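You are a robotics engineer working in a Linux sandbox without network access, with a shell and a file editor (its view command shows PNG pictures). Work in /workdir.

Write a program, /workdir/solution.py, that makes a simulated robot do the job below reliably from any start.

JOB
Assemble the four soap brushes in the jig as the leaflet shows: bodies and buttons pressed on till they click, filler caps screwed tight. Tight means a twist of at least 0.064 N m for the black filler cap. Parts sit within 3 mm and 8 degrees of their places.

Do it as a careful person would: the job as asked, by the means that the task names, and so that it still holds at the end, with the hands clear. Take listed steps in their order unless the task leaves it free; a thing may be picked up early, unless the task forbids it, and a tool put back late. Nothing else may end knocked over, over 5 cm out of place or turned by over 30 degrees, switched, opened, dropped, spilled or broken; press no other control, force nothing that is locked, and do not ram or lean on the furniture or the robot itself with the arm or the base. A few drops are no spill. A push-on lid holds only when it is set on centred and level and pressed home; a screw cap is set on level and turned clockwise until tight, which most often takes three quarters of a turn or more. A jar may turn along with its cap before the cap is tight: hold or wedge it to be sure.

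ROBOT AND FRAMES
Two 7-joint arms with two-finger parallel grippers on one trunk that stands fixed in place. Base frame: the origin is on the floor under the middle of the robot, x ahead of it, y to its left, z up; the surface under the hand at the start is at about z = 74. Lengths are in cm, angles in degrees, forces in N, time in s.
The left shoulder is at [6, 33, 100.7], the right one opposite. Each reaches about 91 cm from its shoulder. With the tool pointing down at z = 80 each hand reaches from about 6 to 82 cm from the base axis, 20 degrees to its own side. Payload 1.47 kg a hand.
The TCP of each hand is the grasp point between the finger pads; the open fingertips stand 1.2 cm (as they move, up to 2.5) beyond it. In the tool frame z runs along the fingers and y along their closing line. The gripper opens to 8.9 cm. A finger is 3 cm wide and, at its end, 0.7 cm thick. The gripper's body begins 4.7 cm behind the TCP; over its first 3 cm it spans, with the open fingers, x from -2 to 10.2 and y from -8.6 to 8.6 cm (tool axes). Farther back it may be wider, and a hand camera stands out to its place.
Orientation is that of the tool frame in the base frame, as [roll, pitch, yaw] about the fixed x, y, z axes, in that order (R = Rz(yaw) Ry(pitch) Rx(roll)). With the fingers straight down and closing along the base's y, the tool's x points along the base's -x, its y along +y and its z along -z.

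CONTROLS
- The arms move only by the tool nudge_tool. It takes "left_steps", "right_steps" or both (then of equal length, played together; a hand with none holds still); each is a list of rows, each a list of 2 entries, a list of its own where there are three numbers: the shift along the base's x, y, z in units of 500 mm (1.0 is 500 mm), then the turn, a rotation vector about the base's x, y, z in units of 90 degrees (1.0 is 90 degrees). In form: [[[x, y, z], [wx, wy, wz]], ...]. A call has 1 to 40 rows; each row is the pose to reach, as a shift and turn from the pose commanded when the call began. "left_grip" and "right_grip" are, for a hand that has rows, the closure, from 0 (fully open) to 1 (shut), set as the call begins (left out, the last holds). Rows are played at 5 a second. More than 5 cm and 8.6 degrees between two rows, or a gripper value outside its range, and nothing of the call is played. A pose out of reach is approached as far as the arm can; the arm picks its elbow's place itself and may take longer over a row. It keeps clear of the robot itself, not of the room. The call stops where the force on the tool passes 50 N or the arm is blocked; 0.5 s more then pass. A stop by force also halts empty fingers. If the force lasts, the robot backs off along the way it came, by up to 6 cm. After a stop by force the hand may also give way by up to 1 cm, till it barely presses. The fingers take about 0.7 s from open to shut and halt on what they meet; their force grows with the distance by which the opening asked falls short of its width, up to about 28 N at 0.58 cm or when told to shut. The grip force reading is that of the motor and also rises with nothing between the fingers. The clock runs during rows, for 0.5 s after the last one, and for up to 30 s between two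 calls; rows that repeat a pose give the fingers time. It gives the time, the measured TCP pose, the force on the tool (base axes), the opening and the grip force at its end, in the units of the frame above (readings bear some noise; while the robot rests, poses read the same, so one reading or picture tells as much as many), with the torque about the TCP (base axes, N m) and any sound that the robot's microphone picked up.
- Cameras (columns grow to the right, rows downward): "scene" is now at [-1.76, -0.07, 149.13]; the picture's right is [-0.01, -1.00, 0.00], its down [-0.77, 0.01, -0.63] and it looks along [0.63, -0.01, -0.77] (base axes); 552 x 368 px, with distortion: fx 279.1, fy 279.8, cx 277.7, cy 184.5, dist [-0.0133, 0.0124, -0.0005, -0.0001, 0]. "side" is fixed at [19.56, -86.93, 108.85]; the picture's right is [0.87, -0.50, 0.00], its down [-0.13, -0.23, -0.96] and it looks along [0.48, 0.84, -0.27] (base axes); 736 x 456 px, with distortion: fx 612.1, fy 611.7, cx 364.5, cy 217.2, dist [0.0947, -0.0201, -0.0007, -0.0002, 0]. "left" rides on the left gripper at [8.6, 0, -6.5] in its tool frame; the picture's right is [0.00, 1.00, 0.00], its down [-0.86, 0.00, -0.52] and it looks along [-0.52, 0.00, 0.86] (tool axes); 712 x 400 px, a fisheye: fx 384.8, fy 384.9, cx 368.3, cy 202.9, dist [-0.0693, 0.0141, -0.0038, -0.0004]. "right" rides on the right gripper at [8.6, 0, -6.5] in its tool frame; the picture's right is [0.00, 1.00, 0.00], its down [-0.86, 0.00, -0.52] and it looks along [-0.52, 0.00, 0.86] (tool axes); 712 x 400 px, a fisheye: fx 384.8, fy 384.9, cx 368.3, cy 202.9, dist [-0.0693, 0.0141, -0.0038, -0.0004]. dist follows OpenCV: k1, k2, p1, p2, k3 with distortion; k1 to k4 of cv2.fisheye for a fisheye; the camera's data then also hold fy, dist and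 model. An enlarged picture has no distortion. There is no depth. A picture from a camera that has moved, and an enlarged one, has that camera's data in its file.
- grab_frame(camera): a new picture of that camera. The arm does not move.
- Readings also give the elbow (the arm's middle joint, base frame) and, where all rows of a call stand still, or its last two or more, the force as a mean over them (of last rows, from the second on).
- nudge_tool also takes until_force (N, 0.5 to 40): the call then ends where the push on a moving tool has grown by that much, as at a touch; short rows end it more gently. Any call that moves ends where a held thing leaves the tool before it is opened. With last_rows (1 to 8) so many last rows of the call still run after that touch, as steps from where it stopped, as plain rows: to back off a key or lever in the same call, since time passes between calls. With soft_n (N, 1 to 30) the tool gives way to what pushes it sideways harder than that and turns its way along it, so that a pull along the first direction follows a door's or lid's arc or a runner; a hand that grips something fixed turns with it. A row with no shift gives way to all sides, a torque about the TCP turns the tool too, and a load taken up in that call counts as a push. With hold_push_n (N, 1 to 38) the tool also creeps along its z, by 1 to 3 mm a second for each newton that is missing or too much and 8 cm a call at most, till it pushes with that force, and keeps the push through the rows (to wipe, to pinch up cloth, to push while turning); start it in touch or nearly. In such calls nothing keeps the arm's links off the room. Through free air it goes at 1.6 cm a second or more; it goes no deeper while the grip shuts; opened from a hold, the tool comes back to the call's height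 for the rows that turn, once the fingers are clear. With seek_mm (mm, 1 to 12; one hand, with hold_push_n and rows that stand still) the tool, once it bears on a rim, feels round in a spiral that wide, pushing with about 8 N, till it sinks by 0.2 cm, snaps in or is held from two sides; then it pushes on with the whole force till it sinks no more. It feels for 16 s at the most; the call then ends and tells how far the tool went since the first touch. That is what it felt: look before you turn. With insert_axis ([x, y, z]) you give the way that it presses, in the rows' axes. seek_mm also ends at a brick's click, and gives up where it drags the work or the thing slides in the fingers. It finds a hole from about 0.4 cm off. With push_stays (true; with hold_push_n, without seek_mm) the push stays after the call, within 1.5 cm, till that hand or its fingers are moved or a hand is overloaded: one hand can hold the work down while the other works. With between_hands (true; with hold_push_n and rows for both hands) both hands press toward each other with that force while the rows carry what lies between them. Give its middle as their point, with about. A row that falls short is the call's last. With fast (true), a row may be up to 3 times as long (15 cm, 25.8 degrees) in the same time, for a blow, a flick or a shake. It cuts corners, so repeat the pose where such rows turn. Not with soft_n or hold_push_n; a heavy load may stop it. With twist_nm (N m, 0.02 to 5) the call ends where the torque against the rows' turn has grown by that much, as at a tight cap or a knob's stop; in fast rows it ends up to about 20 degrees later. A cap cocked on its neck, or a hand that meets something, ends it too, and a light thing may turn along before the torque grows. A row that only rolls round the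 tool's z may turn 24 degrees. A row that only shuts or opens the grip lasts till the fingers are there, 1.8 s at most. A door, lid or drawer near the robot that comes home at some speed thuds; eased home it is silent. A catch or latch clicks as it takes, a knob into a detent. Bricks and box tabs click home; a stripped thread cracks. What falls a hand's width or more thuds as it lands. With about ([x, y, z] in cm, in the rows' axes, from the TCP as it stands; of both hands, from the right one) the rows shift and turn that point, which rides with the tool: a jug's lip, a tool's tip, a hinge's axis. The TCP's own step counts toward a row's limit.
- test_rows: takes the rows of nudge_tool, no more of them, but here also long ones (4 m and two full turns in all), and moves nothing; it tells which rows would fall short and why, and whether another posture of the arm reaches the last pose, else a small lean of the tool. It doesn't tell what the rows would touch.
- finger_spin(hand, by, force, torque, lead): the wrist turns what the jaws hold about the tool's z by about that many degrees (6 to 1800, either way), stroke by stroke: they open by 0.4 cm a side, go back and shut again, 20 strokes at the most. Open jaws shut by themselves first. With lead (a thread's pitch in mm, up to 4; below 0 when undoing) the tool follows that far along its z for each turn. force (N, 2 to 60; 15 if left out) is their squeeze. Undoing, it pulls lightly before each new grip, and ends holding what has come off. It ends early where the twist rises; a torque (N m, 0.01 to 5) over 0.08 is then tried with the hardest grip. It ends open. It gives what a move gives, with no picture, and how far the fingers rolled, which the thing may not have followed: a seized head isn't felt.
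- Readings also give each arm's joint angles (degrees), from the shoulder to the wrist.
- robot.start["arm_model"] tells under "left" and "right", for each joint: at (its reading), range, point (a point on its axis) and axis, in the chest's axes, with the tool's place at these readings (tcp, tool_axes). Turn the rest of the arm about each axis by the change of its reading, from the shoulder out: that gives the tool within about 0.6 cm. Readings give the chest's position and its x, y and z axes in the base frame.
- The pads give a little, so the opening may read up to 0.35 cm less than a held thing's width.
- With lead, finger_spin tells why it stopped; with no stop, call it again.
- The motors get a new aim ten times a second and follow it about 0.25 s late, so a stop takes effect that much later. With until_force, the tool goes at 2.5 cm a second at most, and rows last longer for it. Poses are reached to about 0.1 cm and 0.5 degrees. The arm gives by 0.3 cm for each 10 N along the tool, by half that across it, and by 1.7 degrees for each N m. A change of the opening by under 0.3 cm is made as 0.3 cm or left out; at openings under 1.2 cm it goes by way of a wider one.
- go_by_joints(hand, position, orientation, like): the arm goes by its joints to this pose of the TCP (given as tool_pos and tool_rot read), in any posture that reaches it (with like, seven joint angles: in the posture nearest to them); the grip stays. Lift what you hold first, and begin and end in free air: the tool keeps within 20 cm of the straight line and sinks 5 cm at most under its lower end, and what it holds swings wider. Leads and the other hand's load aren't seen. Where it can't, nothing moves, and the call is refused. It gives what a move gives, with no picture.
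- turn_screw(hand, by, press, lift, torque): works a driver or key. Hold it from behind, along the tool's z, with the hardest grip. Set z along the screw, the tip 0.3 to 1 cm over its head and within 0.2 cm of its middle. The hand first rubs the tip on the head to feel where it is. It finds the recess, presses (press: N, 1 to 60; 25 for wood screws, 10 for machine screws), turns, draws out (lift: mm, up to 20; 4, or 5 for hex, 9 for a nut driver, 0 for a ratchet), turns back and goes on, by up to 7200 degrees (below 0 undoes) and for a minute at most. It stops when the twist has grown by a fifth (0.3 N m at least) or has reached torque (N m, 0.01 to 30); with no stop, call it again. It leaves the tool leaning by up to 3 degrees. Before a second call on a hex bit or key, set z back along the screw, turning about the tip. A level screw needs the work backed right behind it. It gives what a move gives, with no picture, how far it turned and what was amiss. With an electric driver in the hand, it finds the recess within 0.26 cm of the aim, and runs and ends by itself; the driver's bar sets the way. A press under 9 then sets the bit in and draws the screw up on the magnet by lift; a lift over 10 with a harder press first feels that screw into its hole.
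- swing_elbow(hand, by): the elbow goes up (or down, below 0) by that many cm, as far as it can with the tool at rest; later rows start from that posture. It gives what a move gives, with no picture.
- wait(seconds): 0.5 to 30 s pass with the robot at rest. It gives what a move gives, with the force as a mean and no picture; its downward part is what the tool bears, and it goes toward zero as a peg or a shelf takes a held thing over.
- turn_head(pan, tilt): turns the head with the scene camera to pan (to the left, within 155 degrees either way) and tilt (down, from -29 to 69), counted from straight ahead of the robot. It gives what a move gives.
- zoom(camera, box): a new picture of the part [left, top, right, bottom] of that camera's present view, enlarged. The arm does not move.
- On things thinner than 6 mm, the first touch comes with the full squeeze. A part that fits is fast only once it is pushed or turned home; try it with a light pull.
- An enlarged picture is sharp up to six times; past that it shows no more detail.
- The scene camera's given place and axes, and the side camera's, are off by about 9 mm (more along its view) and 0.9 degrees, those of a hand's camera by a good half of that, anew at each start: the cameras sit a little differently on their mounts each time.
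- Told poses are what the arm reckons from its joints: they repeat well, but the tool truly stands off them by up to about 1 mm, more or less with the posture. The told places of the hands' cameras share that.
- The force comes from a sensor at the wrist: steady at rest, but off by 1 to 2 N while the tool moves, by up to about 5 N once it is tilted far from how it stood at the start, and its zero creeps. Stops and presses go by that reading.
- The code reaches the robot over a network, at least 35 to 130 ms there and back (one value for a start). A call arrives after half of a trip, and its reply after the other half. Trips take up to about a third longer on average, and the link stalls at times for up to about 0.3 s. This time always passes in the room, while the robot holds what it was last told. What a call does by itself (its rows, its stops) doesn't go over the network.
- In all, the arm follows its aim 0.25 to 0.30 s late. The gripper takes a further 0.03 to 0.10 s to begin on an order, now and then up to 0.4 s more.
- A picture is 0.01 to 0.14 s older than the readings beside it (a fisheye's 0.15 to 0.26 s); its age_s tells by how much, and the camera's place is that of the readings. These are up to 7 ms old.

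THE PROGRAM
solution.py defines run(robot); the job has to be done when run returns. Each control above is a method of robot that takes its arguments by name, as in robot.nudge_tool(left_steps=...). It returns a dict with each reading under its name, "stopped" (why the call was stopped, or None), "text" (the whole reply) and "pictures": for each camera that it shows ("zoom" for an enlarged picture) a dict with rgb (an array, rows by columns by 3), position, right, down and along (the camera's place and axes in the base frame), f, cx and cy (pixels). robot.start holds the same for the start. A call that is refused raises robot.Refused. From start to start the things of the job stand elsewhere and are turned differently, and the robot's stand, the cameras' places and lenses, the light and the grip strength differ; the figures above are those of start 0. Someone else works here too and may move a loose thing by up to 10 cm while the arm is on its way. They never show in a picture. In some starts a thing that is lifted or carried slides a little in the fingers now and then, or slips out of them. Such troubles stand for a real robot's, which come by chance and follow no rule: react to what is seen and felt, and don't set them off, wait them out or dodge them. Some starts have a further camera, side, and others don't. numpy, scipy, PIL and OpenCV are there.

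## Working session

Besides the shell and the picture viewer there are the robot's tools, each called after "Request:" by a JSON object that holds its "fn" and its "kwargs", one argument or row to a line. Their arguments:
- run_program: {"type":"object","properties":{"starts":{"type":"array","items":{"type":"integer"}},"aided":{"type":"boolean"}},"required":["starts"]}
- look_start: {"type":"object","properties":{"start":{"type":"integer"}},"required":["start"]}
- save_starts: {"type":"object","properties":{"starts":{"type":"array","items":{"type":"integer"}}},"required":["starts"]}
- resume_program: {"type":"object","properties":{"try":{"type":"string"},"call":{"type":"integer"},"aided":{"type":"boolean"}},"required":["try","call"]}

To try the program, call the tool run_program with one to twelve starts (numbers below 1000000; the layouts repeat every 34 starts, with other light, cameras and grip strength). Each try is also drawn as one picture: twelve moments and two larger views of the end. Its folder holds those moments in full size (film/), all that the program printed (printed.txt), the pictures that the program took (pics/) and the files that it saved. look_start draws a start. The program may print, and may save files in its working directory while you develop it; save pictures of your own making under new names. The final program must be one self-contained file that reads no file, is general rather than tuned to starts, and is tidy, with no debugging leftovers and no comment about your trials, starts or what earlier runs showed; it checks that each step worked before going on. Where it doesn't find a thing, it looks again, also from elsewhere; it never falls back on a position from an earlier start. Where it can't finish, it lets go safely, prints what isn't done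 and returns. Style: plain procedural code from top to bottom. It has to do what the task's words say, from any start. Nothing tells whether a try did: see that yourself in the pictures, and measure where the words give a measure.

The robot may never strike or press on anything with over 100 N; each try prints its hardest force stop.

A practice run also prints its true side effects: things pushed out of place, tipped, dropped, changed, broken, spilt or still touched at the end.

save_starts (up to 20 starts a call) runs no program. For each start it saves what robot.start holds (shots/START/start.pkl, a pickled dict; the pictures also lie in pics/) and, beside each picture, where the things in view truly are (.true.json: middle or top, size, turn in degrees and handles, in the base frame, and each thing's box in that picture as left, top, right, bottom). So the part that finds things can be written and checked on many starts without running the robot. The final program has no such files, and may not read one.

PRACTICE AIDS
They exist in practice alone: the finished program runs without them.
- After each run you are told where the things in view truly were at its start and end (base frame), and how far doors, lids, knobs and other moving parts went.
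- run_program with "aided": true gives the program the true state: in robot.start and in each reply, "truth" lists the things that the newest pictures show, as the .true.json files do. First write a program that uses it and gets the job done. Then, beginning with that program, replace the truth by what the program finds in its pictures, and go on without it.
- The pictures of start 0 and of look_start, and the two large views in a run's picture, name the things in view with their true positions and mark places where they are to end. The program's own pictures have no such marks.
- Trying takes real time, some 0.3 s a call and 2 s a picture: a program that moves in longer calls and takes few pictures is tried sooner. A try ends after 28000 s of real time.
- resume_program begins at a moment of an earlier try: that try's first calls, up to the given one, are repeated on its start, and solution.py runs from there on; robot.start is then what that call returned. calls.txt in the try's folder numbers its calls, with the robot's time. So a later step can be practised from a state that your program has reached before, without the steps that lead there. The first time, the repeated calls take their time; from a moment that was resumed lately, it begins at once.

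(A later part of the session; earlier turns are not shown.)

View /workdir/v/a.png

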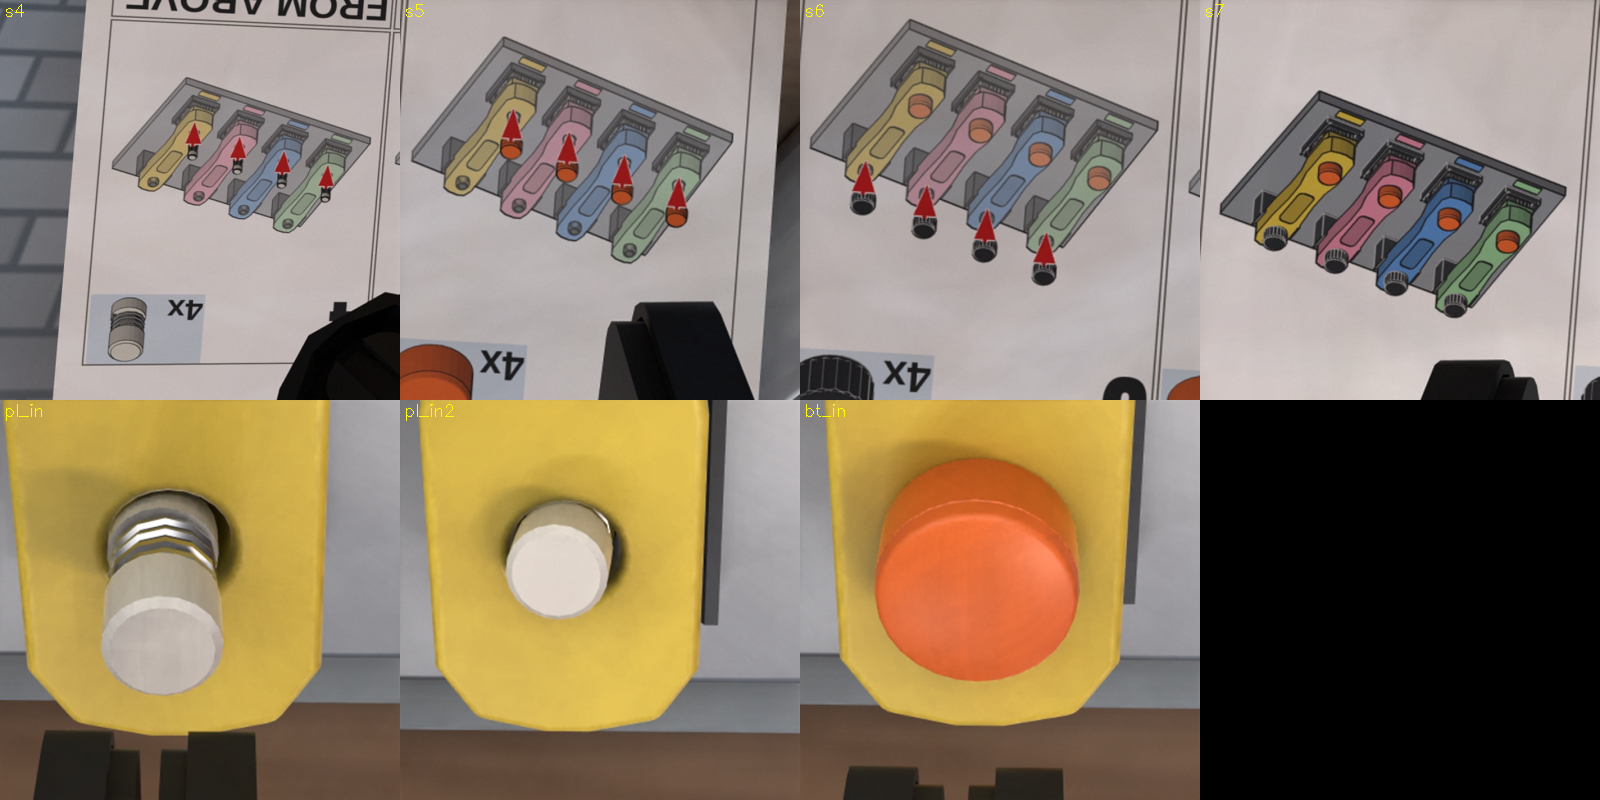

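```bash
cd /workdir; ls; ls dev runs; cat dev/base.py; grep -n "heard" runs/008_start0/printed.txt | head
```

```text
dev
pics
runs
shots
solution.py
start0
v
dev:
base.py
cal1.py
e1.py
e2.py
e3.py
e4.py
e5.py
err0.pkl
log.sh
mont.py
off.py
tri.py
truth.py

runs:
002_start0
003_start0
005_start0
006_start0
007_start0
008_start0
import numpy as np, pickle, cv2, time
from scipy.spatial.transform import Rotation as Rot
S={}
SH={'left':np.array([6,33,100.7]),'right':np.array([6,-33,100.7])}
def rot(ax,a): return Rot.from_euler(ax,a,degrees=True).as_matrix()
R0=np.diag([1.,-1,-1])
def ori(a,t=0): return rot('z',a)@rot('y',-t)@R0
def wrap(a): return (a+180)%360-180
def init(robot):
    S['robot']=robot; S['r']=robot.start
def pose(h):
    r=S['r']; return np.array(r[h+'_tool_pos'],float),Rot.from_euler('xyz',r[h+'_tool_rot'],degrees=True).as_matrix()
def brief(h,r):
    ex=[l for l in r['text'].split('\n') if not l.startswith(('left_','right_','chest','head','clock','left joints','right joints'))]
    print(f"t={r.get('clock')} {h} p={r[h+'_tool_pos']} r={r[h+'_tool_rot']} F={r[h+'_contact_force']} T={r[h+'_ft_torque']} w={r[h+'_width']} ff={r[h+'_finger_force']} j={r[h+'_joint angles']} stop={r['stopped']} {ex}")
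def split(h,p,R):
    z=R[:,2]; ax=np.cross([0,0,-1.],z); s=np.linalg.norm(ax)
    lean=ax/max(s,1e-9)*np.degrees(np.arctan2(s,-z[2]))
    x=Rot.from_rotvec(-lean,degrees=True).apply(R[:,0])
    d=p-SH[h]; az=np.degrees(np.arctan2(d[1],d[0]))
    return lean,az,wrap(np.degrees(np.arctan2(x[1],x[0]))-az)
def call(h,name,**kw):
    r=getattr(S['robot'],name)(**kw); S['r']=r; brief(h,r); return r
def go(h,pos=None,R=None,grip=None,step=4.5,hold=0,ease=True,**kw):
    p0,Ra=pose(h)
    pos=p0 if pos is None else np.array(pos,float); R=Ra if R is None else R
    l0,az0,w0=split(h,p0,Ra); l1,az1,w1=split(h,pos,R)
    j7=S['r'][h+'_joint angles'][6]*(1 if h=='left' else -1)
    w0=j7+wrap(w0-j7)
    if abs(wrap(w1-w0))<20: w1=w0+wrap(w1-w0)
    a0,a1=az0+w0,az1+w1
    ang=np.hypot(np.linalg.norm(l1-l0),a1-a0)
    n=int(max(np.linalg.norm(pos-p0)/step,ang/7.5)+1)
    v=np.ones(n)
    if ease and n>1: v=np.r_[0.4,np.ones(n-1),0.55,0.2]
    ts=np.cumsum(v)/v.sum()
    P=[(p0+(pos-p0)*t,Rot.from_rotvec(l0+(l1-l0)*t,degrees=True).as_matrix()@ori(a0+(a1-a0)*t)) for t in ts]
    P+=[P[-1]]*hold
    if grip is not None: kw[h+'_grip']=float(grip)
    pb,Rb=p0,Ra
    m=20 if ang>150 else 40
    for i in range(0,len(P),m):
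        rows=[[list((p-pb)/50),list(Rot.from_matrix(Q@Rb.T).as_rotvec(degrees=True)/90)] for p,Q in P[i:i+m]]
        r=call(h,'nudge_tool',**{h+'_steps':rows},**kw)
        if r['stopped']: break
        pb,Rb=P[i:i+m][-1]
    p,Q=pose(h); print('   err',np.round(p-pos,2),np.round(Rot.from_matrix(Q@R.T).as_rotvec(degrees=True),2))
    return r
def wait(h,s=0.5): return call(h,'wait',seconds=s)
def opening(w): return float(np.clip(1-w/8.88,0,1))
CAMP=np.array([8.6,0,-6.45]); _a=np.radians(31.1)
CAMR=np.array([[0,1,0],[-np.cos(_a),0,-np.sin(_a)],[-np.sin(_a),0,np.cos(_a)]]).T
def fishpix(h,P):
    p,R=pose(h); c=(R@CAMR).T@(np.array(P)-p-R@CAMP)
    th=np.arctan2(np.hypot(c[0],c[1]),c[2]); td=th*(1-0.0693*th**2+0.0141*th**4-0.0038*th**6)
    u=c[:2]/max(np.hypot(c[0],c[1]),1e-9)*td*384.8+[368.3,202.9]
    return u,np.linalg.norm(c)
def keep(name,p,h=None):
    p=dict(p)
    if h in('left','right'): p['tool']=pose(h); p['width']=S['r'][h+'_width']
    cv2.imwrite(name+'.png',p['rgb'][:,:,::-1]); pickle.dump(p,open(name+'.pkl','wb')); return p
def grab(name,h):
    return keep(name,S['robot'].grab_frame(camera=h)['pictures'][h],h)
def zoom(name,h,P,rad):
    u,d=fishpix(h,P); s=384.8*rad/d
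    b=[max(0,u[0]-s),max(0,u[1]-s),min(712,u[0]+s),min(400,u[1]+s)]
    r=S['robot'].zoom(camera=h,box=[int(round(x)) for x in b]); p=r['pictures']['zoom']
    return keep(name,p,h)
def view(h,P,yaw,tilt,dist,off=0):
    R=ori(yaw,tilt)
    al=R@CAMR@rot('x',-off)[:,2]
    go(h,np.array(P)-al*dist-R@CAMP,R); wait(h)
def tip(w): return float(np.interp(w,[0,1.2,2.2,3.2,4,5,7,8.88],[2.46,2.53,2.53,2.5,2.44,2.27,1.89,1.24]))
def tcp(P,R,w): return np.array(P,float)-R[:,2]*tip(w)
def fine(h,p,R):
    go(h,p,R)
    if np.linalg.norm(pose(h)[0]-p)>0.03: go(h,p,R)
def inhand(name,h,rad=2.2,z=1.8):
    p,R=pose(h); return zoom(name,h,p+R[:,2]*z,rad)
def pick(h,name,P,R,w,rad=2.2):
    p=tcp(P,R,w)
    go(h,p+[0,0,5],R,grip=opening(w+1.6)); fine(h,p,R)
    go(h,grip=1,hold=3); go(h,p+[0,0,7],R); wait(h); inhand(name+'_held',h,rad)
def push(h,f,n=8,**kw):
    return call(h,'nudge_tool',**{h+'_steps':[[[0,0,0],[0,0,0]]]*n},hold_push_n=f,**kw)
def tr(r,*names):
    for t in r.get('truth') or []:
        if any(n in t['name'] for n in names): print('     ',t['name'],t['centre'],t['yaw'],t['tilt'],t['foot_top_z'])
def down(h,d,f=3,step=0.15,**kw):
    p,R=pose(h); return go(h,p-[0,0,d],R,until_force=f,step=step,ease=False,**kw)
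def truth(h,*names):
    r=S['robot'].grab_frame(camera=h); T=[t for t in r['truth'] if any(n in t['name'] for n in names) and t['centre'][2]>77]
    print('     ',[(t['name'][-7:],t['centre'],t['yaw'],t['tilt'],t['foot_top_z']) for t in T]); return T
72:t=166.4 right p=[61.36, -10.12, 83.97] r=[179.9, 0.0, -0.3] F=[-0.3, -0.5, 2.4] T=[-0.02, 0.08, 0.0] w=0.0 ff=21.8 j=[30.8, 32.8, -10.2, 93.8, 6.6, 54.1, 18.6] stop=stopped in row 17 (right hand): the force on the tool changed by as much as was asked; the commanded pose now lies on the row's line, as far along as the tool got ['heard: snap', 'stops so far: 1, the hardest at 51 N', "stopped in row 17 (right hand): the force on the tool changed by as much as was asked; the commanded pose now lies on the row's line, as far along as the tool got"]
```

```bash
cd /workdir; cat dev/off.py dev/cal1.py dev/truth.py dev/mont.py dev/log.sh; cat dev/e5.py
```

```text
import numpy as np,cv2,pickle
from scipy.spatial.transform import Rotation as Rot
from scipy.optimize import least_squares
def load(p): return pickle.load(open(p,'rb'))
def cam(p,err=None):
    """camera place and axes (columns right, down, along), corrected by err (camera axes)"""
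    R=np.array([p['right'],p['down'],p['along']]).T
    U,_,V=np.linalg.svd(R);R=U@V
    c=np.array(p['position'],float)
    if err is not None:
        c=c+R@err[:3]; R=R@Rot.from_rotvec(err[3:],degrees=True).as_matrix()
    return c,R
def proj(p,P,err=None):
    c,R=cam(p,err); q=(np.asarray(P,float)-c)@R
    if p.get('model')=='fisheye':
        r=np.hypot(q[...,0],q[...,1]); th=np.arctan2(r,q[...,2]); k=p['dist']
        s=th*(1+k[0]*th**2+k[1]*th**4+k[2]*th**6+k[3]*th**8)/np.maximum(r,1e-9)
    else: s=1/q[...,2]
    return np.stack([q[...,0]*s*p['f']+p['cx'],q[...,1]*s*p.get('fy',p['f'])+p['cy']],-1)
def ray(p,u,err=None):
    c,R=cam(p,err); u=np.asarray(u,float)
    x=(u[...,0]-p['cx'])/p['f'];y=(u[...,1]-p['cy'])/p.get('fy',p['f'])
    if p.get('model')=='fisheye':
        td=np.hypot(x,y);th=td.copy();k=p['dist']
        for _ in range(20): th=td/(1+k[0]*th**2+k[1]*th**4+k[2]*th**6+k[3]*th**8)
        s=np.sin(th)/np.maximum(td,1e-9); d=np.stack([x*s,y*s,np.cos(th)],-1)
    else:
        d=np.stack([x,y,np.ones_like(x)],-1); d/=np.linalg.norm(d,axis=-1,keepdims=True)
    return c,d@R.T
def hit(p,u,z,err=None):
    c,d=ray(p,u,err); return c+d*((z-c[2])/d[...,2])[...,None]
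def rect(p,x0,x1,y0,y1,z,res,err=None):
    X,Y=np.meshgrid(np.arange(x0,x1,res),np.arange(y0,y1,res),indexing='ij')
    u=proj(p,np.stack([X,Y,np.full_like(X,z)],-1),err).astype(np.float32)
    return cv2.remap(p['rgb'],u[...,0],u[...,1],cv2.INTER_LINEAR)
import sys; sys.path.insert(0,'/workdir/dev')
from off import *
D='/workdir/runs/005_start0/'
def labels(p,err=None,z=75.8):
    res=0.03; im=rect(p,55,60.5,-14,14,z,res,err).astype(np.float32)
    out={}
    for i,y in enumerate([-9.9,-3.3,3.3,9.9]):
        j=int((y+14)/res); sub=im[:,j-100:j+100]
        ch=sub/np.maximum(sub.sum(2,keepdims=True),30); bg=np.median(ch.reshape(-1,3),0)
        d=np.linalg.norm(cv2.GaussianBlur(ch-bg,(0,0),1).astype(np.float32),axis=2)*(sub.sum(2)>200)
        m=(d>0.5*np.percentile(d,96)).astype(np.uint8)
        n,lab,st,ce=cv2.connectedComponentsWithStats(m)
        for k in range(1,n):
            a=st[k,4]*res*res
            if 1.5<a<4 and 2<st[k,2]*res<3.4 and st[k,3]*res<1.6:
                out[i]=proj(p,[55+ce[k][1]*res,-14+(j-100+ce[k][0])*res,z],err); 
    return out
errs={}
for h in 'lr':
    ps=[load(D+f'cal_{h}{k}.pkl') for k in range(10)]
    err=None;z=75.8
    for it in range(2):
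        obs=[labels(p,err,z) for p in ps]
        print([len(o) for o in obs])
        def res(x):
            r=[]
            for p,o in zip(ps,obs):
                for i,u in o.items():
                    s=(i-1.5)*x[10]; P=np.array([x[6]-s*np.sin(x[9]),x[7]+s*np.cos(x[9]),x[8]])
                    r+=list(proj(p,P,x[:6])-u)
            return np.r_[r,x[:3]/0.5*0.3,x[3:6]/0.5*0.3]
        s=least_squares(res,np.r_[np.zeros(6),58,0,75.8,0,6.6],loss='soft_l1')
        err=s.x[:6];z=s.x[8]
        print(h,np.round(s.x,3),'rms',np.sqrt(np.mean(s.fun[:-6]**2)))
        print(np.round(np.sqrt(np.diag(np.linalg.inv(s.jac.T@s.jac)))*0.5,3))
    print(np.round(s.fun[:-6],1))
    errs[h]=err
pickle.dump(errs,open('/workdir/dev/err0.pkl','wb'))
import json,numpy as np
def things(s):
    T={}
    for c in ['scene','left','right','side']:
        try: d=json.load(open(f'/workdir/shots/{s}/pics/000_{c}.true.json'))
        except: continue
        for t in d['things']: T[(t['name'],tuple(t['centre']))]=t
    return [T[k] for k in sorted(T)]
import sys,cv2,numpy as np,os
def mont(files,out,cols=3,w=520,gain=1.0):
    ims=[]
    for f in files:
        im=cv2.imread(f) if isinstance(f,str) else f
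        if im is None: continue
        im=np.clip(im.astype(float)*gain,0,255).astype(np.uint8)
        im=cv2.resize(im,(w,int(round(w*im.shape[0]/im.shape[1]))),interpolation=cv2.INTER_AREA)
        if isinstance(f,str): cv2.putText(im,os.path.basename(f)[:-4],(4,16),0,0.55,(0,255,255),1)
        ims.append(im)
    rows=[]
    for i in range(0,len(ims),cols):
        r=ims[i:i+cols]; h=max(a.shape[0] for a in r)
        r=[np.pad(a,((0,h-a.shape[0]),(0,0),(0,0))) for a in r]+[np.zeros((h,w,3),np.uint8)]*(cols-len(r))
        rows.append(np.hstack(r))
    cv2.imwrite(out,np.vstack(rows))
if __name__=='__main__':
    d,out,cols,w=sys.argv[1:5]
    mont([os.path.join(d,n if n.endswith('.png') else n+'.png') for n in sys.argv[5:]],'/workdir/v/'+out+'.png',int(cols),int(w),float(os.environ.get('GAIN',1)))
#!/bin/bash
d=${1:-$(ls -d /workdir/runs/* | tail -1)}; echo $d
grep -v "   err" $d/printed.txt | sed -e 's/ j=\[[^]]*\]//; s/stop=None \[\]//; s/stop=stopped.*\["/["/; s/; the commanded pose now.*got//' | cut -c1-330
def run(robot):
    init(robot); V=ori(0); up=np.array([0,0,1.]); h='right'
    Y=-10.47; X=61.2
    p=tcp([X,Y,80.3+1.7],V,1.2); go(h,p+up*0.3,V)
    down(h,1.5,2); truth(h,'yellow','plunger')
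    for s in(-1,-1,1,1):
        rows=[[[0,0,0],[0,0,s*6*(k+1)/90]] for k in range(5)]
        call(h,'nudge_tool',right_steps=rows,hold_push_n=2,soft_n=1)
    truth(h,'yellow','plunger')
    go(h,grip=opening(2.4),hold=1); go(h,pose(h)[0]+up*3,V); go(h,p+up*3,V,grip=0.97); zoom('pl_in',h,[61,Y,81],2); T=truth(h,'yellow','plunger')
    go(h,[X,Y,T[0]['foot_top_z'][1]+2.46+0.3],V)
    for f in(3,6,10,15,22,30,38):
        down(h,2,f,0.1)
    truth(h,'yellow','plunger')
    go(h,pose(h)[0]+up*3,V); go(h,p+up*5,V); zoom('pl_in2',h,[61,Y,81],2); T=truth(h,'yellow','plunger')
    X,Y,_=T[0]['centre']
    pick(h,'button',[63.7,-30.6,74.9+0.45],V,2.2)
    p=tcp([X,Y,80.3+0.45],V,2.2); go(h,p+up*4,V); go(h,p+up*1.3,V)
    down(h,2); truth(h,'yellow','button','plunger')
    go(h,grip=opening(3.0),hold=1); go(h,pose(h)[0]+up*2.5,V); go(h,grip=0.97,hold=1); go(h,p+up*1.5,V)
    for f in(3,10,16,22,30,38):
        r=down(h,2,f,0.1)
        if 'heard' in r['text']: break
    truth(h,'yellow','button','plunger')
    go(h,pose(h)[0]+up*3,V); go(h,p+up*5,V); zoom('bt_in',h,[61,Y,81],2); truth(h,'yellow','button','plunger')
    go(h,[50,-35,92],V)
    h='left'; go(h,[55,15,100],ori(-170)); go(h,[66,5,98],ori(-170,-28)); wait(h); grab('leaf',h)
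    for n,P in dict(s4=[94,-13,92],s5=[89,17,80.5],s6=[89,7,80.5],s7=[89,-3,80.5]).items(): zoom(n,h,P,5)
```

View /workdir/start0/pics/000_scene.png

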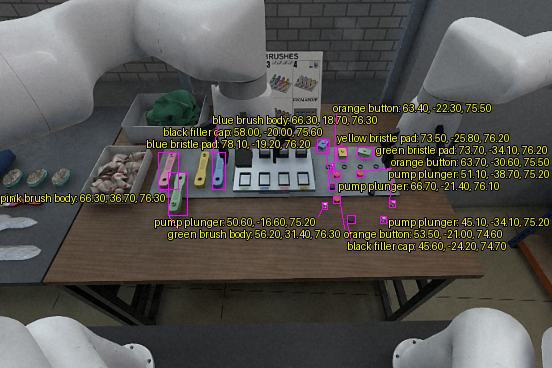

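```bash
cd /workdir; ls runs/003_start0 runs/005_start0 runs/006_start0 runs/008_start0 v | head -300; bash dev/log.sh runs/008_start0
```

```text
runs/003_start0:
body_side.pkl
body_side.png
body_top.pkl
body_top.png
button_a.pkl
button_a.png
button_b.pkl
button_b.png
cal_l0.pkl
cal_l0.png
cal_l1.pkl
cal_l1.png
cal_l2.pkl
cal_l2.png
cal_l3.pkl
cal_l3.png
cal_l4.pkl
cal_l4.png
cal_l5.pkl
cal_l5.png
cal_l6.pkl
cal_l6.png
cal_r0.pkl
cal_r0.png
cal_r1.pkl
cal_r1.png
cal_r2.pkl
cal_r2.png
cal_r3.pkl
cal_r3.png
cal_r4.pkl
cal_r4.png
cal_r5.pkl
cal_r5.png
cal_r6.pkl
cal_r6.png
calls.txt
cap_a.pkl
cap_a.png
cap_b.pkl
cap_b.png
capup_a.pkl
capup_a.png
capup_b.pkl
capup_b.png
cradle_obl.pkl
cradle_obl.png
cradle_top.pkl
cradle_top.png
film
film.png
head_top.pkl
head_top.png
jig_all.pkl
jig_all.png
jig_side.pkl
jig_side.png
neck_obl.pkl
neck_obl.png
pad_a.pkl
pad_a.png
pad_b.pkl
pad_b.png
padtilt_a.pkl
padtilt_a.png
padtilt_b.pkl
padtilt_b.png
pics
plunger2_a.pkl
plunger2_a.png
plunger2_b.pkl
plunger2_b.png
plunger_a.pkl
plunger_a.png
plunger_b.pkl
plunger_b.png
pocket_obl.pkl
pocket_obl.png
pocket_top.pkl
pocket_top.png
printed.txt
solution.py

runs/005_start0:
back0.pkl
back0.png
back1.pkl
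back1.png
body.pkl
body.png
cal_l0.pkl
cal_l0.png
cal_l1.pkl
cal_l1.png
cal_l2.pkl
cal_l2.png
cal_l3.pkl
cal_l3.png
cal_l4.pkl
cal_l4.png
cal_l5.pkl
cal_l5.png
cal_l6.pkl
cal_l6.png
cal_l7.pkl
cal_l7.png
cal_l8.pkl
cal_l8.png
cal_l9.pkl
cal_l9.png
cal_r0.pkl
cal_r0.png
cal_r1.pkl
cal_r1.png
cal_r2.pkl
cal_r2.png
cal_r3.pkl
cal_r3.png
cal_r4.pkl
cal_r4.png
cal_r5.pkl
cal_r5.png
cal_r6.pkl
cal_r6.png
cal_r7.pkl
cal_r7.png
cal_r8.pkl
cal_r8.png
cal_r9.pkl
cal_r9.png
calls.txt
cr0.pkl
cr0.png
cr1.pkl
cr1.png
cr2.pkl
cr2.png
cr3.pkl
cr3.png
film
film.png
fing_l0.pkl
fing_l0.png
fing_l1.2.pkl
fing_l1.2.png
fing_l3.2.pkl
fing_l3.2.png
fing_r0.pkl
fing_r0.png
fing_r3.2.pkl
fing_r3.2.png
hd0.pkl
hd0.png
hd1.pkl
hd1.png
hd2.pkl
hd2.png
hd3.pkl
hd3.png
pics
pk0.pkl
pk0.png
pk1.pkl
pk1.png
pk2.pkl
pk2.png
pk3.pkl
pk3.png
printed.txt
solution.py
tl0.pkl
tl0.png
tl1.pkl
tl1.png
tl2.pkl
tl2.png
tl3.pkl
tl3.png

runs/006_start0:
body_fish.pkl
body_fish.png
body_held.pkl
body_held.png
body_in.pkl
body_in.png
body_over.pkl
body_over.png
bt_in.pkl
bt_in.png
bt_over.pkl
bt_over.png
button_held.pkl
button_held.png
calls.txt
cap_held.pkl
cap_held.png
cap_in.pkl
cap_in.png
cap_on.pkl
cap_on.png
cap_over.pkl
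cap_over.png
film
film.png
pad_held.pkl
pad_held.png
pad_in.pkl
pad_in.png
pad_over.pkl
pad_over.png
pics
pl_in.pkl
pl_in.png
pl_over.pkl
pl_over.png
plunger_held.pkl
plunger_held.png
printed.txt
solution.py

runs/008_start0:
bt_in.pkl
bt_in.png
button_held.pkl
button_held.png
calls.txt
film
film.png
leaf.pkl
leaf.png
pics
pl_in.pkl
pl_in.png
pl_in2.pkl
pl_in2.png
printed.txt
s4.pkl
s4.png
s5.pkl
s5.png
s6.pkl
s6.png
s7.pkl
s7.png
solution.py

v:
a.png
all_left.png
all_right.png
all_scene.png
all_side.png
b.png
runs/008_start0
t=97.3 right p=[61.27, -10.44, 84.9] r=[-179.9, 0.3, 0.1] F=[0.3, 0.4, 0.6] T=[-0.04, 0.03, 0.0] w=1.19 ff=28.5 
t=99.1 right p=[61.27, -10.44, 84.22] r=[-179.9, 0.4, 0.1] F=[0.2, 0.4, 0.8] T=[-0.04, -0.01, 0.0] w=1.19 ff=28.0 ["stopped in row 6 (right hand): the force on the tool changed by as much as was asked"]
      [('plunger', [61.2, -10.5, 81.2], 147.0, 2, [80.0, 82.4]), ('tle pad', [61.2, -10.5, 77.4], -90.0, 0, [76.1, 78.7])]
t=100.7 right p=[61.26, -10.39, 84.15] r=[179.8, 0.3, -29.9] F=[-0.3, 0.0, 2.8] T=[-0.09, 0.04, 0.0] w=1.19 ff=28.0 
t=102.3 right p=[61.26, -10.39, 84.06] r=[179.8, 0.5, -59.8] F=[0.1, 0.2, 2.4] T=[-0.02, 0.05, -0.01] w=1.19 ff=27.6 
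t=103.8 right p=[61.24, -10.43, 84.03] r=[179.7, 0.3, -30.1] F=[0.4, 0.1, 0.8] T=[-0.07, 0.02, -0.02] w=1.19 ff=28.1 
t=105.4 right p=[61.21, -10.41, 84.0] r=[179.8, 0.5, 0.1] F=[0.1, 0.2, 1.1] T=[-0.05, 0.05, 0.0] w=1.19 ff=27.7 
      [('plunger', [61.2, -10.4, 80.9], 147.0, 2, [79.7, 82.1]), ('tle pad', [61.2, -10.5, 77.4], -89.0, 0, [76.1, 78.7])]
t=106.6 right p=[61.31, -10.4, 84.0] r=[179.8, 0.5, 0.1] F=[0.3, 0.3, 0.8] T=[-0.04, 0.04, 0.0] w=2.35 ff=0.1 
t=107.5 right p=[61.29, -10.45, 86.99] r=[-179.7, 0.0, 0.1] F=[0.3, 0.1, 0.8] T=[-0.01, 0.03, 0.0] w=2.35 ff=0.0 
t=108.8 right p=[61.21, -10.44, 87.47] r=[179.8, 0.0, 0.1] F=[0.4, 0.3, 0.7] T=[-0.04, 0.06, 0.0] w=0.16 ff=0.1 
      [('plunger', [61.2, -10.4, 80.9], 147.0, 2, [79.7, 82.2]), ('tle pad', [61.2, -10.5, 77.4], -89.0, 0, [76.1, 78.7])]
t=110.5 right p=[61.24, -10.47, 85.14] r=[179.9, -0.2, -0.4] F=[0.3, 0.2, 0.8] T=[-0.02, 0.04, 0.0] w=0.16 ff=0.0 
t=112.7 right p=[61.26, -10.49, 84.6] r=[179.9, -0.2, -0.4] F=[0.4, 0.2, 1.8] T=[-0.03, 0.05, 0.0] w=0.16 ff=0.1 ["stopped in row 8 (right hand): the force on the tool changed by as much as was asked"]
t=114.9 right p=[61.28, -10.4, 84.46] r=[-179.9, 0.1, -0.3] F=[0.1, 1.0, 2.1] T=[-0.07, 0.0, 0.0] w=0.11 ff=0.1 ["stopped in row 8 (right hand): the force on the tool changed by as much as was asked"]
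t=117.5 right p=[61.29, -10.41, 84.41] r=[-179.8, -0.1, -0.3] F=[0.3, 0.5, 1.3] T=[-0.06, 0.04, 0.0] w=0.19 ff=0.5 ["stopped in row 10 (right hand): the force on the tool changed by as much as was asked"]
t=121.3 right p=[61.31, -10.44, 84.05] r=[-179.6, -0.5, -0.4] F=[0.6, 0.2, 1.9] T=[-0.06, 0.03, 0.0] w=0.0 ff=21.4 ["stopped in row 16 (right hand): the force on the tool changed by as much as was asked"]
t=126.3 right p=[61.3, -10.45, 83.58] r=[-179.9, -0.4, -0.5] F=[-0.2, -0.4, 3.9] T=[-0.05, 0.07, 0.0] w=0.0 ff=22.8 ["stopped in row 21 (right hand): the force on the tool changed by as much as was asked"]
t=131.1 right p=[61.46, -10.34, 83.5] r=[-179.5, -0.9, -0.5] F=[-9.4, -4.1, 30.4] T=[-0.11, 0.4, 0.0] w=0.0 ff=22.2 
t=134.2 right p=[61.6, -10.32, 83.57] r=[-179.5, -0.2, -0.3] F=[-1.9, -0.8, 5.8] T=[-0.07, 0.15, 0.01] w=0.0 ff=10.8 stop=stopped in row 13 (right hand): the force on the tool passed its limit at 51 N (the readings are from after the stop); the commanded pose is now the measured one ['stops so far: 1, the hardest at 51 N', 'stop
      [('plunger', [61.3, -10.2, 79.9], 146.0, 7, [78.6, 81.2]), ('tle pad', [61.3, -10.2, 77.4], -90.0, 0, [76.1, 78.7])]
t=135.2 right p=[61.63, -10.31, 86.43] r=[-179.9, -0.2, -0.1] F=[0.2, 0.1, 0.9] T=[-0.01, 0.03, 0.0] w=0.19 ff=0.1 stop=stopped in row 1 (right hand): the held thing left the tool; the commanded pose is now the measured one ['stops so far: 1, the hardest at 51 N', 'stopped in row 1 (right hand): the held thing left the tool; the
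t=135.9 right p=[61.17, -10.49, 89.35] r=[-179.9, -0.1, -0.1] F=[0.4, 0.1, -0.2] T=[-0.02, 0.07, 0.0] w=0.19 ff=0.0 stop=None ['stops so far: 1, the hardest at 51 N']
      [('plunger', [61.3, -10.2, 79.9], 146.0, 7, [78.6, 81.2]), ('tle pad', [61.2, -10.2, 77.4], -90.0, 0, [76.1, 78.7])]
t=138.0 right p=[63.78, -30.59, 83.05] r=[-179.8, -0.1, 0.1] F=[0.4, 0.5, 0.6] T=[-0.08, 0.05, 0.0] w=3.81 ff=0.0 stop=None ['stops so far: 1, the hardest at 51 N']
t=139.4 right p=[63.69, -30.62, 77.82] r=[179.6, 0.3, 0.1] F=[0.4, 0.1, 0.9] T=[-0.02, 0.06, 0.0] w=3.81 ff=0.0 stop=None ['stops so far: 1, the hardest at 51 N']
t=140.1 right p=[63.65, -30.62, 77.94] r=[-179.9, -0.2, 0.0] F=[0.2, 0.3, 0.5] T=[-0.06, 0.03, 0.0] w=3.81 ff=0.0 stop=None ['stops so far: 1, the hardest at 51 N']
t=142.5 right p=[63.66, -30.6, 77.93] r=[-179.8, -0.2, 0.1] F=[-0.3, 0.4, 2.6] T=[-0.05, 0.07, 0.01] w=2.19 ff=28.0 stop=None ['stops so far: 1, the hardest at 51 N']
t=143.9 right p=[63.63, -30.57, 84.81] r=[-179.9, -0.2, 0.0] F=[0.3, 0.2, 0.4] T=[-0.03, 0.03, 0.0] w=2.19 ff=28.0 stop=None ['stops so far: 1, the hardest at 51 N']
t=144.9 right p=[63.65, -30.56, 84.79] r=[-179.9, -0.2, 0.1] F=[0.2, 0.2, 0.3] T=[-0.03, 0.02, 0.0] w=2.19 ff=28.2 stop=None ['stops so far: 1, the hardest at 51 N']
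t=146.9 right p=[61.31, -10.16, 87.33] r=[179.7, 0.3, 0.0] F=[0.5, 0.3, 0.8] T=[-0.04, 0.07, 0.0] w=2.19 ff=27.6 stop=None ['stops so far: 1, the hardest at 51 N']
t=147.9 right p=[61.29, -10.27, 84.51] r=[-179.8, -0.2, -0.5] F=[0.3, 0.0, 0.5] T=[0.0, 0.05, 0.0] w=2.19 ff=27.7 stop=None ['stops so far: 1, the hardest at 51 N']
t=150.3 right p=[61.2, -10.3, 83.47] r=[-179.8, -0.2, -0.5] F=[-0.2, -0.3, 1.1] T=[0.0, 0.07, 0.0] w=2.19 ff=27.8 stop=stopped in row 10 (right hand): the force on the tool changed by as much as was asked"]
      [('plunger', [61.3, -10.4, 79.9], 147.0, 7, [78.7, 81.2]), ('tle pad', [61.3, -10.4, 77.4], -90.0, 1, [76.1, 78.7]), (' button', [61.3, -10.3, 81.1], -78.0, 3, [80.4, 81.8])]
t=151.6 right p=[61.29, -10.3, 83.46] r=[-179.8, -0.2, -0.5] F=[0.4, 0.0, 0.7] T=[0.01, 0.06, 0.0] w=3.0 ff=0.1 stop=None ['stops so far: 1, the hardest at 51 N']
t=152.3 right p=[61.26, -10.26, 85.9] r=[-179.9, 0.1, 0.3] F=[0.2, -0.4, 0.6] T=[0.05, 0.03, 0.0] w=3.0 ff=0.0 stop=None ['stops so far: 1, the hardest at 51 N']
t=153.5 right p=[61.28, -10.26, 85.99] r=[-179.9, 0.0, 0.3] F=[0.6, -0.1, 0.7] T=[0.02, 0.08, 0.0] w=0.19 ff=0.0 stop=None ['stops so far: 1, the hardest at 51 N']
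t=154.2 right p=[61.32, -10.27, 84.75] r=[-179.9, 0.1, -0.2] F=[0.8, 0.0, 0.6] T=[0.0, 0.13, 0.0] w=0.19 ff=0.1 stop=None ['stops so far: 1, the hardest at 51 N']
t=156.7 right p=[61.35, -10.27, 84.11] r=[-179.9, 0.0, -0.2] F=[0.6, 0.0, 1.2] T=[0.03, 0.08, 0.01] w=0.0 ff=21.7 stop=stopped in row 10 (right hand): the force on the tool changed by as much as was asked"]
t=159.2 right p=[61.42, -10.19, 84.1] r=[179.7, 0.3, -0.3] F=[-0.1, -0.2, 2.1] T=[-0.03, 0.07, 0.0] w=0.0 ff=21.9 stop=stopped in row 10 (right hand): the force on the tool changed by as much as was asked"]
t=162.4 right p=[61.41, -10.15, 84.09] r=[179.9, -0.1, -0.2] F=[-0.6, -0.2, 3.9] T=[-0.04, 0.06, -0.01] w=0.0 ff=21.8 stop=stopped in row 13 (right hand): the force on the tool changed by as much as was asked"]
t=166.4 right p=[61.36, -10.12, 83.97] r=[179.9, 0.0, -0.3] F=[-0.3, -0.5, 2.4] T=[-0.02, 0.08, 0.0] w=0.0 ff=21.8 stop=stopped in row 17 (right hand): the force on the tool changed by as much as was asked"]
      [('plunger', [61.3, -10.3, 79.9], 146.0, 5, [78.7, 81.2]), ('tle pad', [61.3, -10.2, 77.4], -90.0, 0, [76.1, 78.7]), (' button', [61.2, -10.2, 80.9], -76.0, 0, [80.2, 81.5])]
t=167.2 right p=[61.29, -10.27, 86.87] r=[179.7, 0.3, 0.3] F=[0.0, 0.0, 0.7] T=[-0.01, 0.01, 0.0] w=0.19 ff=0.2 stop=stopped in row 1 (right hand): the held thing left the tool; the commanded pose is now the measured one ['stops so far: 1, the hardest at 51 N', 'stopped in row 1 (right hand): the held thing left the tool; the co
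t=168.0 right p=[61.29, -10.22, 88.23] r=[179.8, 0.1, 0.1] F=[0.2, -0.1, 0.7] T=[0.01, 0.0, -0.01] w=0.19 ff=0.1 stop=None ['stops so far: 1, the hardest at 51 N']
      [('plunger', [61.3, -10.3, 79.9], 146.0, 5, [78.7, 81.2]), ('tle pad', [61.2, -10.2, 77.4], -90.0, 0, [76.1, 78.7]), (' button', [61.2, -10.2, 80.9], -77.0, 0, [80.2, 81.5])]
t=170.5 right p=[49.97, -34.99, 92.05] r=[180.0, -0.2, -0.2] F=[0.6, 0.0, 0.8] T=[0.0, 0.09, 0.0] w=0.19 ff=0.0 stop=None ['stops so far: 1, the hardest at 51 N']
t=175.1 left p=[54.21, 18.24, 98.73] r=[-179.9, -0.1, -142.7] F=[-0.5, -0.2, -0.1] T=[0.01, -0.05, 0.01] w=4.64 ff=0.0 stop=None ['stops so far: 1, the hardest at 51 N']
t=176.6 left p=[55.04, 15.04, 100.04] r=[-179.8, -0.1, -169.9] F=[-0.3, -0.2, 0.2] T=[0.02, -0.03, 0.0] w=4.64 ff=0.1 stop=None ['stops so far: 1, the hardest at 51 N']
t=178.4 left p=[65.96, 4.98, 98.01] r=[179.7, 28.2, -170.0] F=[-0.4, -0.2, 0.0] T=[0.03, -0.05, 0.03] w=4.64 ff=0.0 stop=None ['stops so far: 1, the hardest at 51 N']
t=179.4 left p=[65.96, 5.0, 97.98] r=[179.8, 28.2, -170.0] F=[-0.4, -0.6, 0.0] T=[0.08, -0.03, 0.06] w=4.64 ff=0.0 stop=None ['stops so far: 1, the hardest at 51 N']
```

```bash
cd /workdir; GAIN=1.3 python3 dev/mont.py runs/003_start0 a 4 400 plunger_a plunger_b plunger2_a plunger2_b cap_a cap_b capup_a capup_b button_a button_b pad_a pad_b padtilt_a padtilt_b head_top neck_obl; GAIN=1.3 python3 dev/mont.py runs/006_start0 b 4 400 pad_held pad_over pad_in body_held body_over body_in plunger_held pl_over pl_in button_held bt_over bt_in cap_held cap_over cap_on cap_in
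```

```text
(no output)
```

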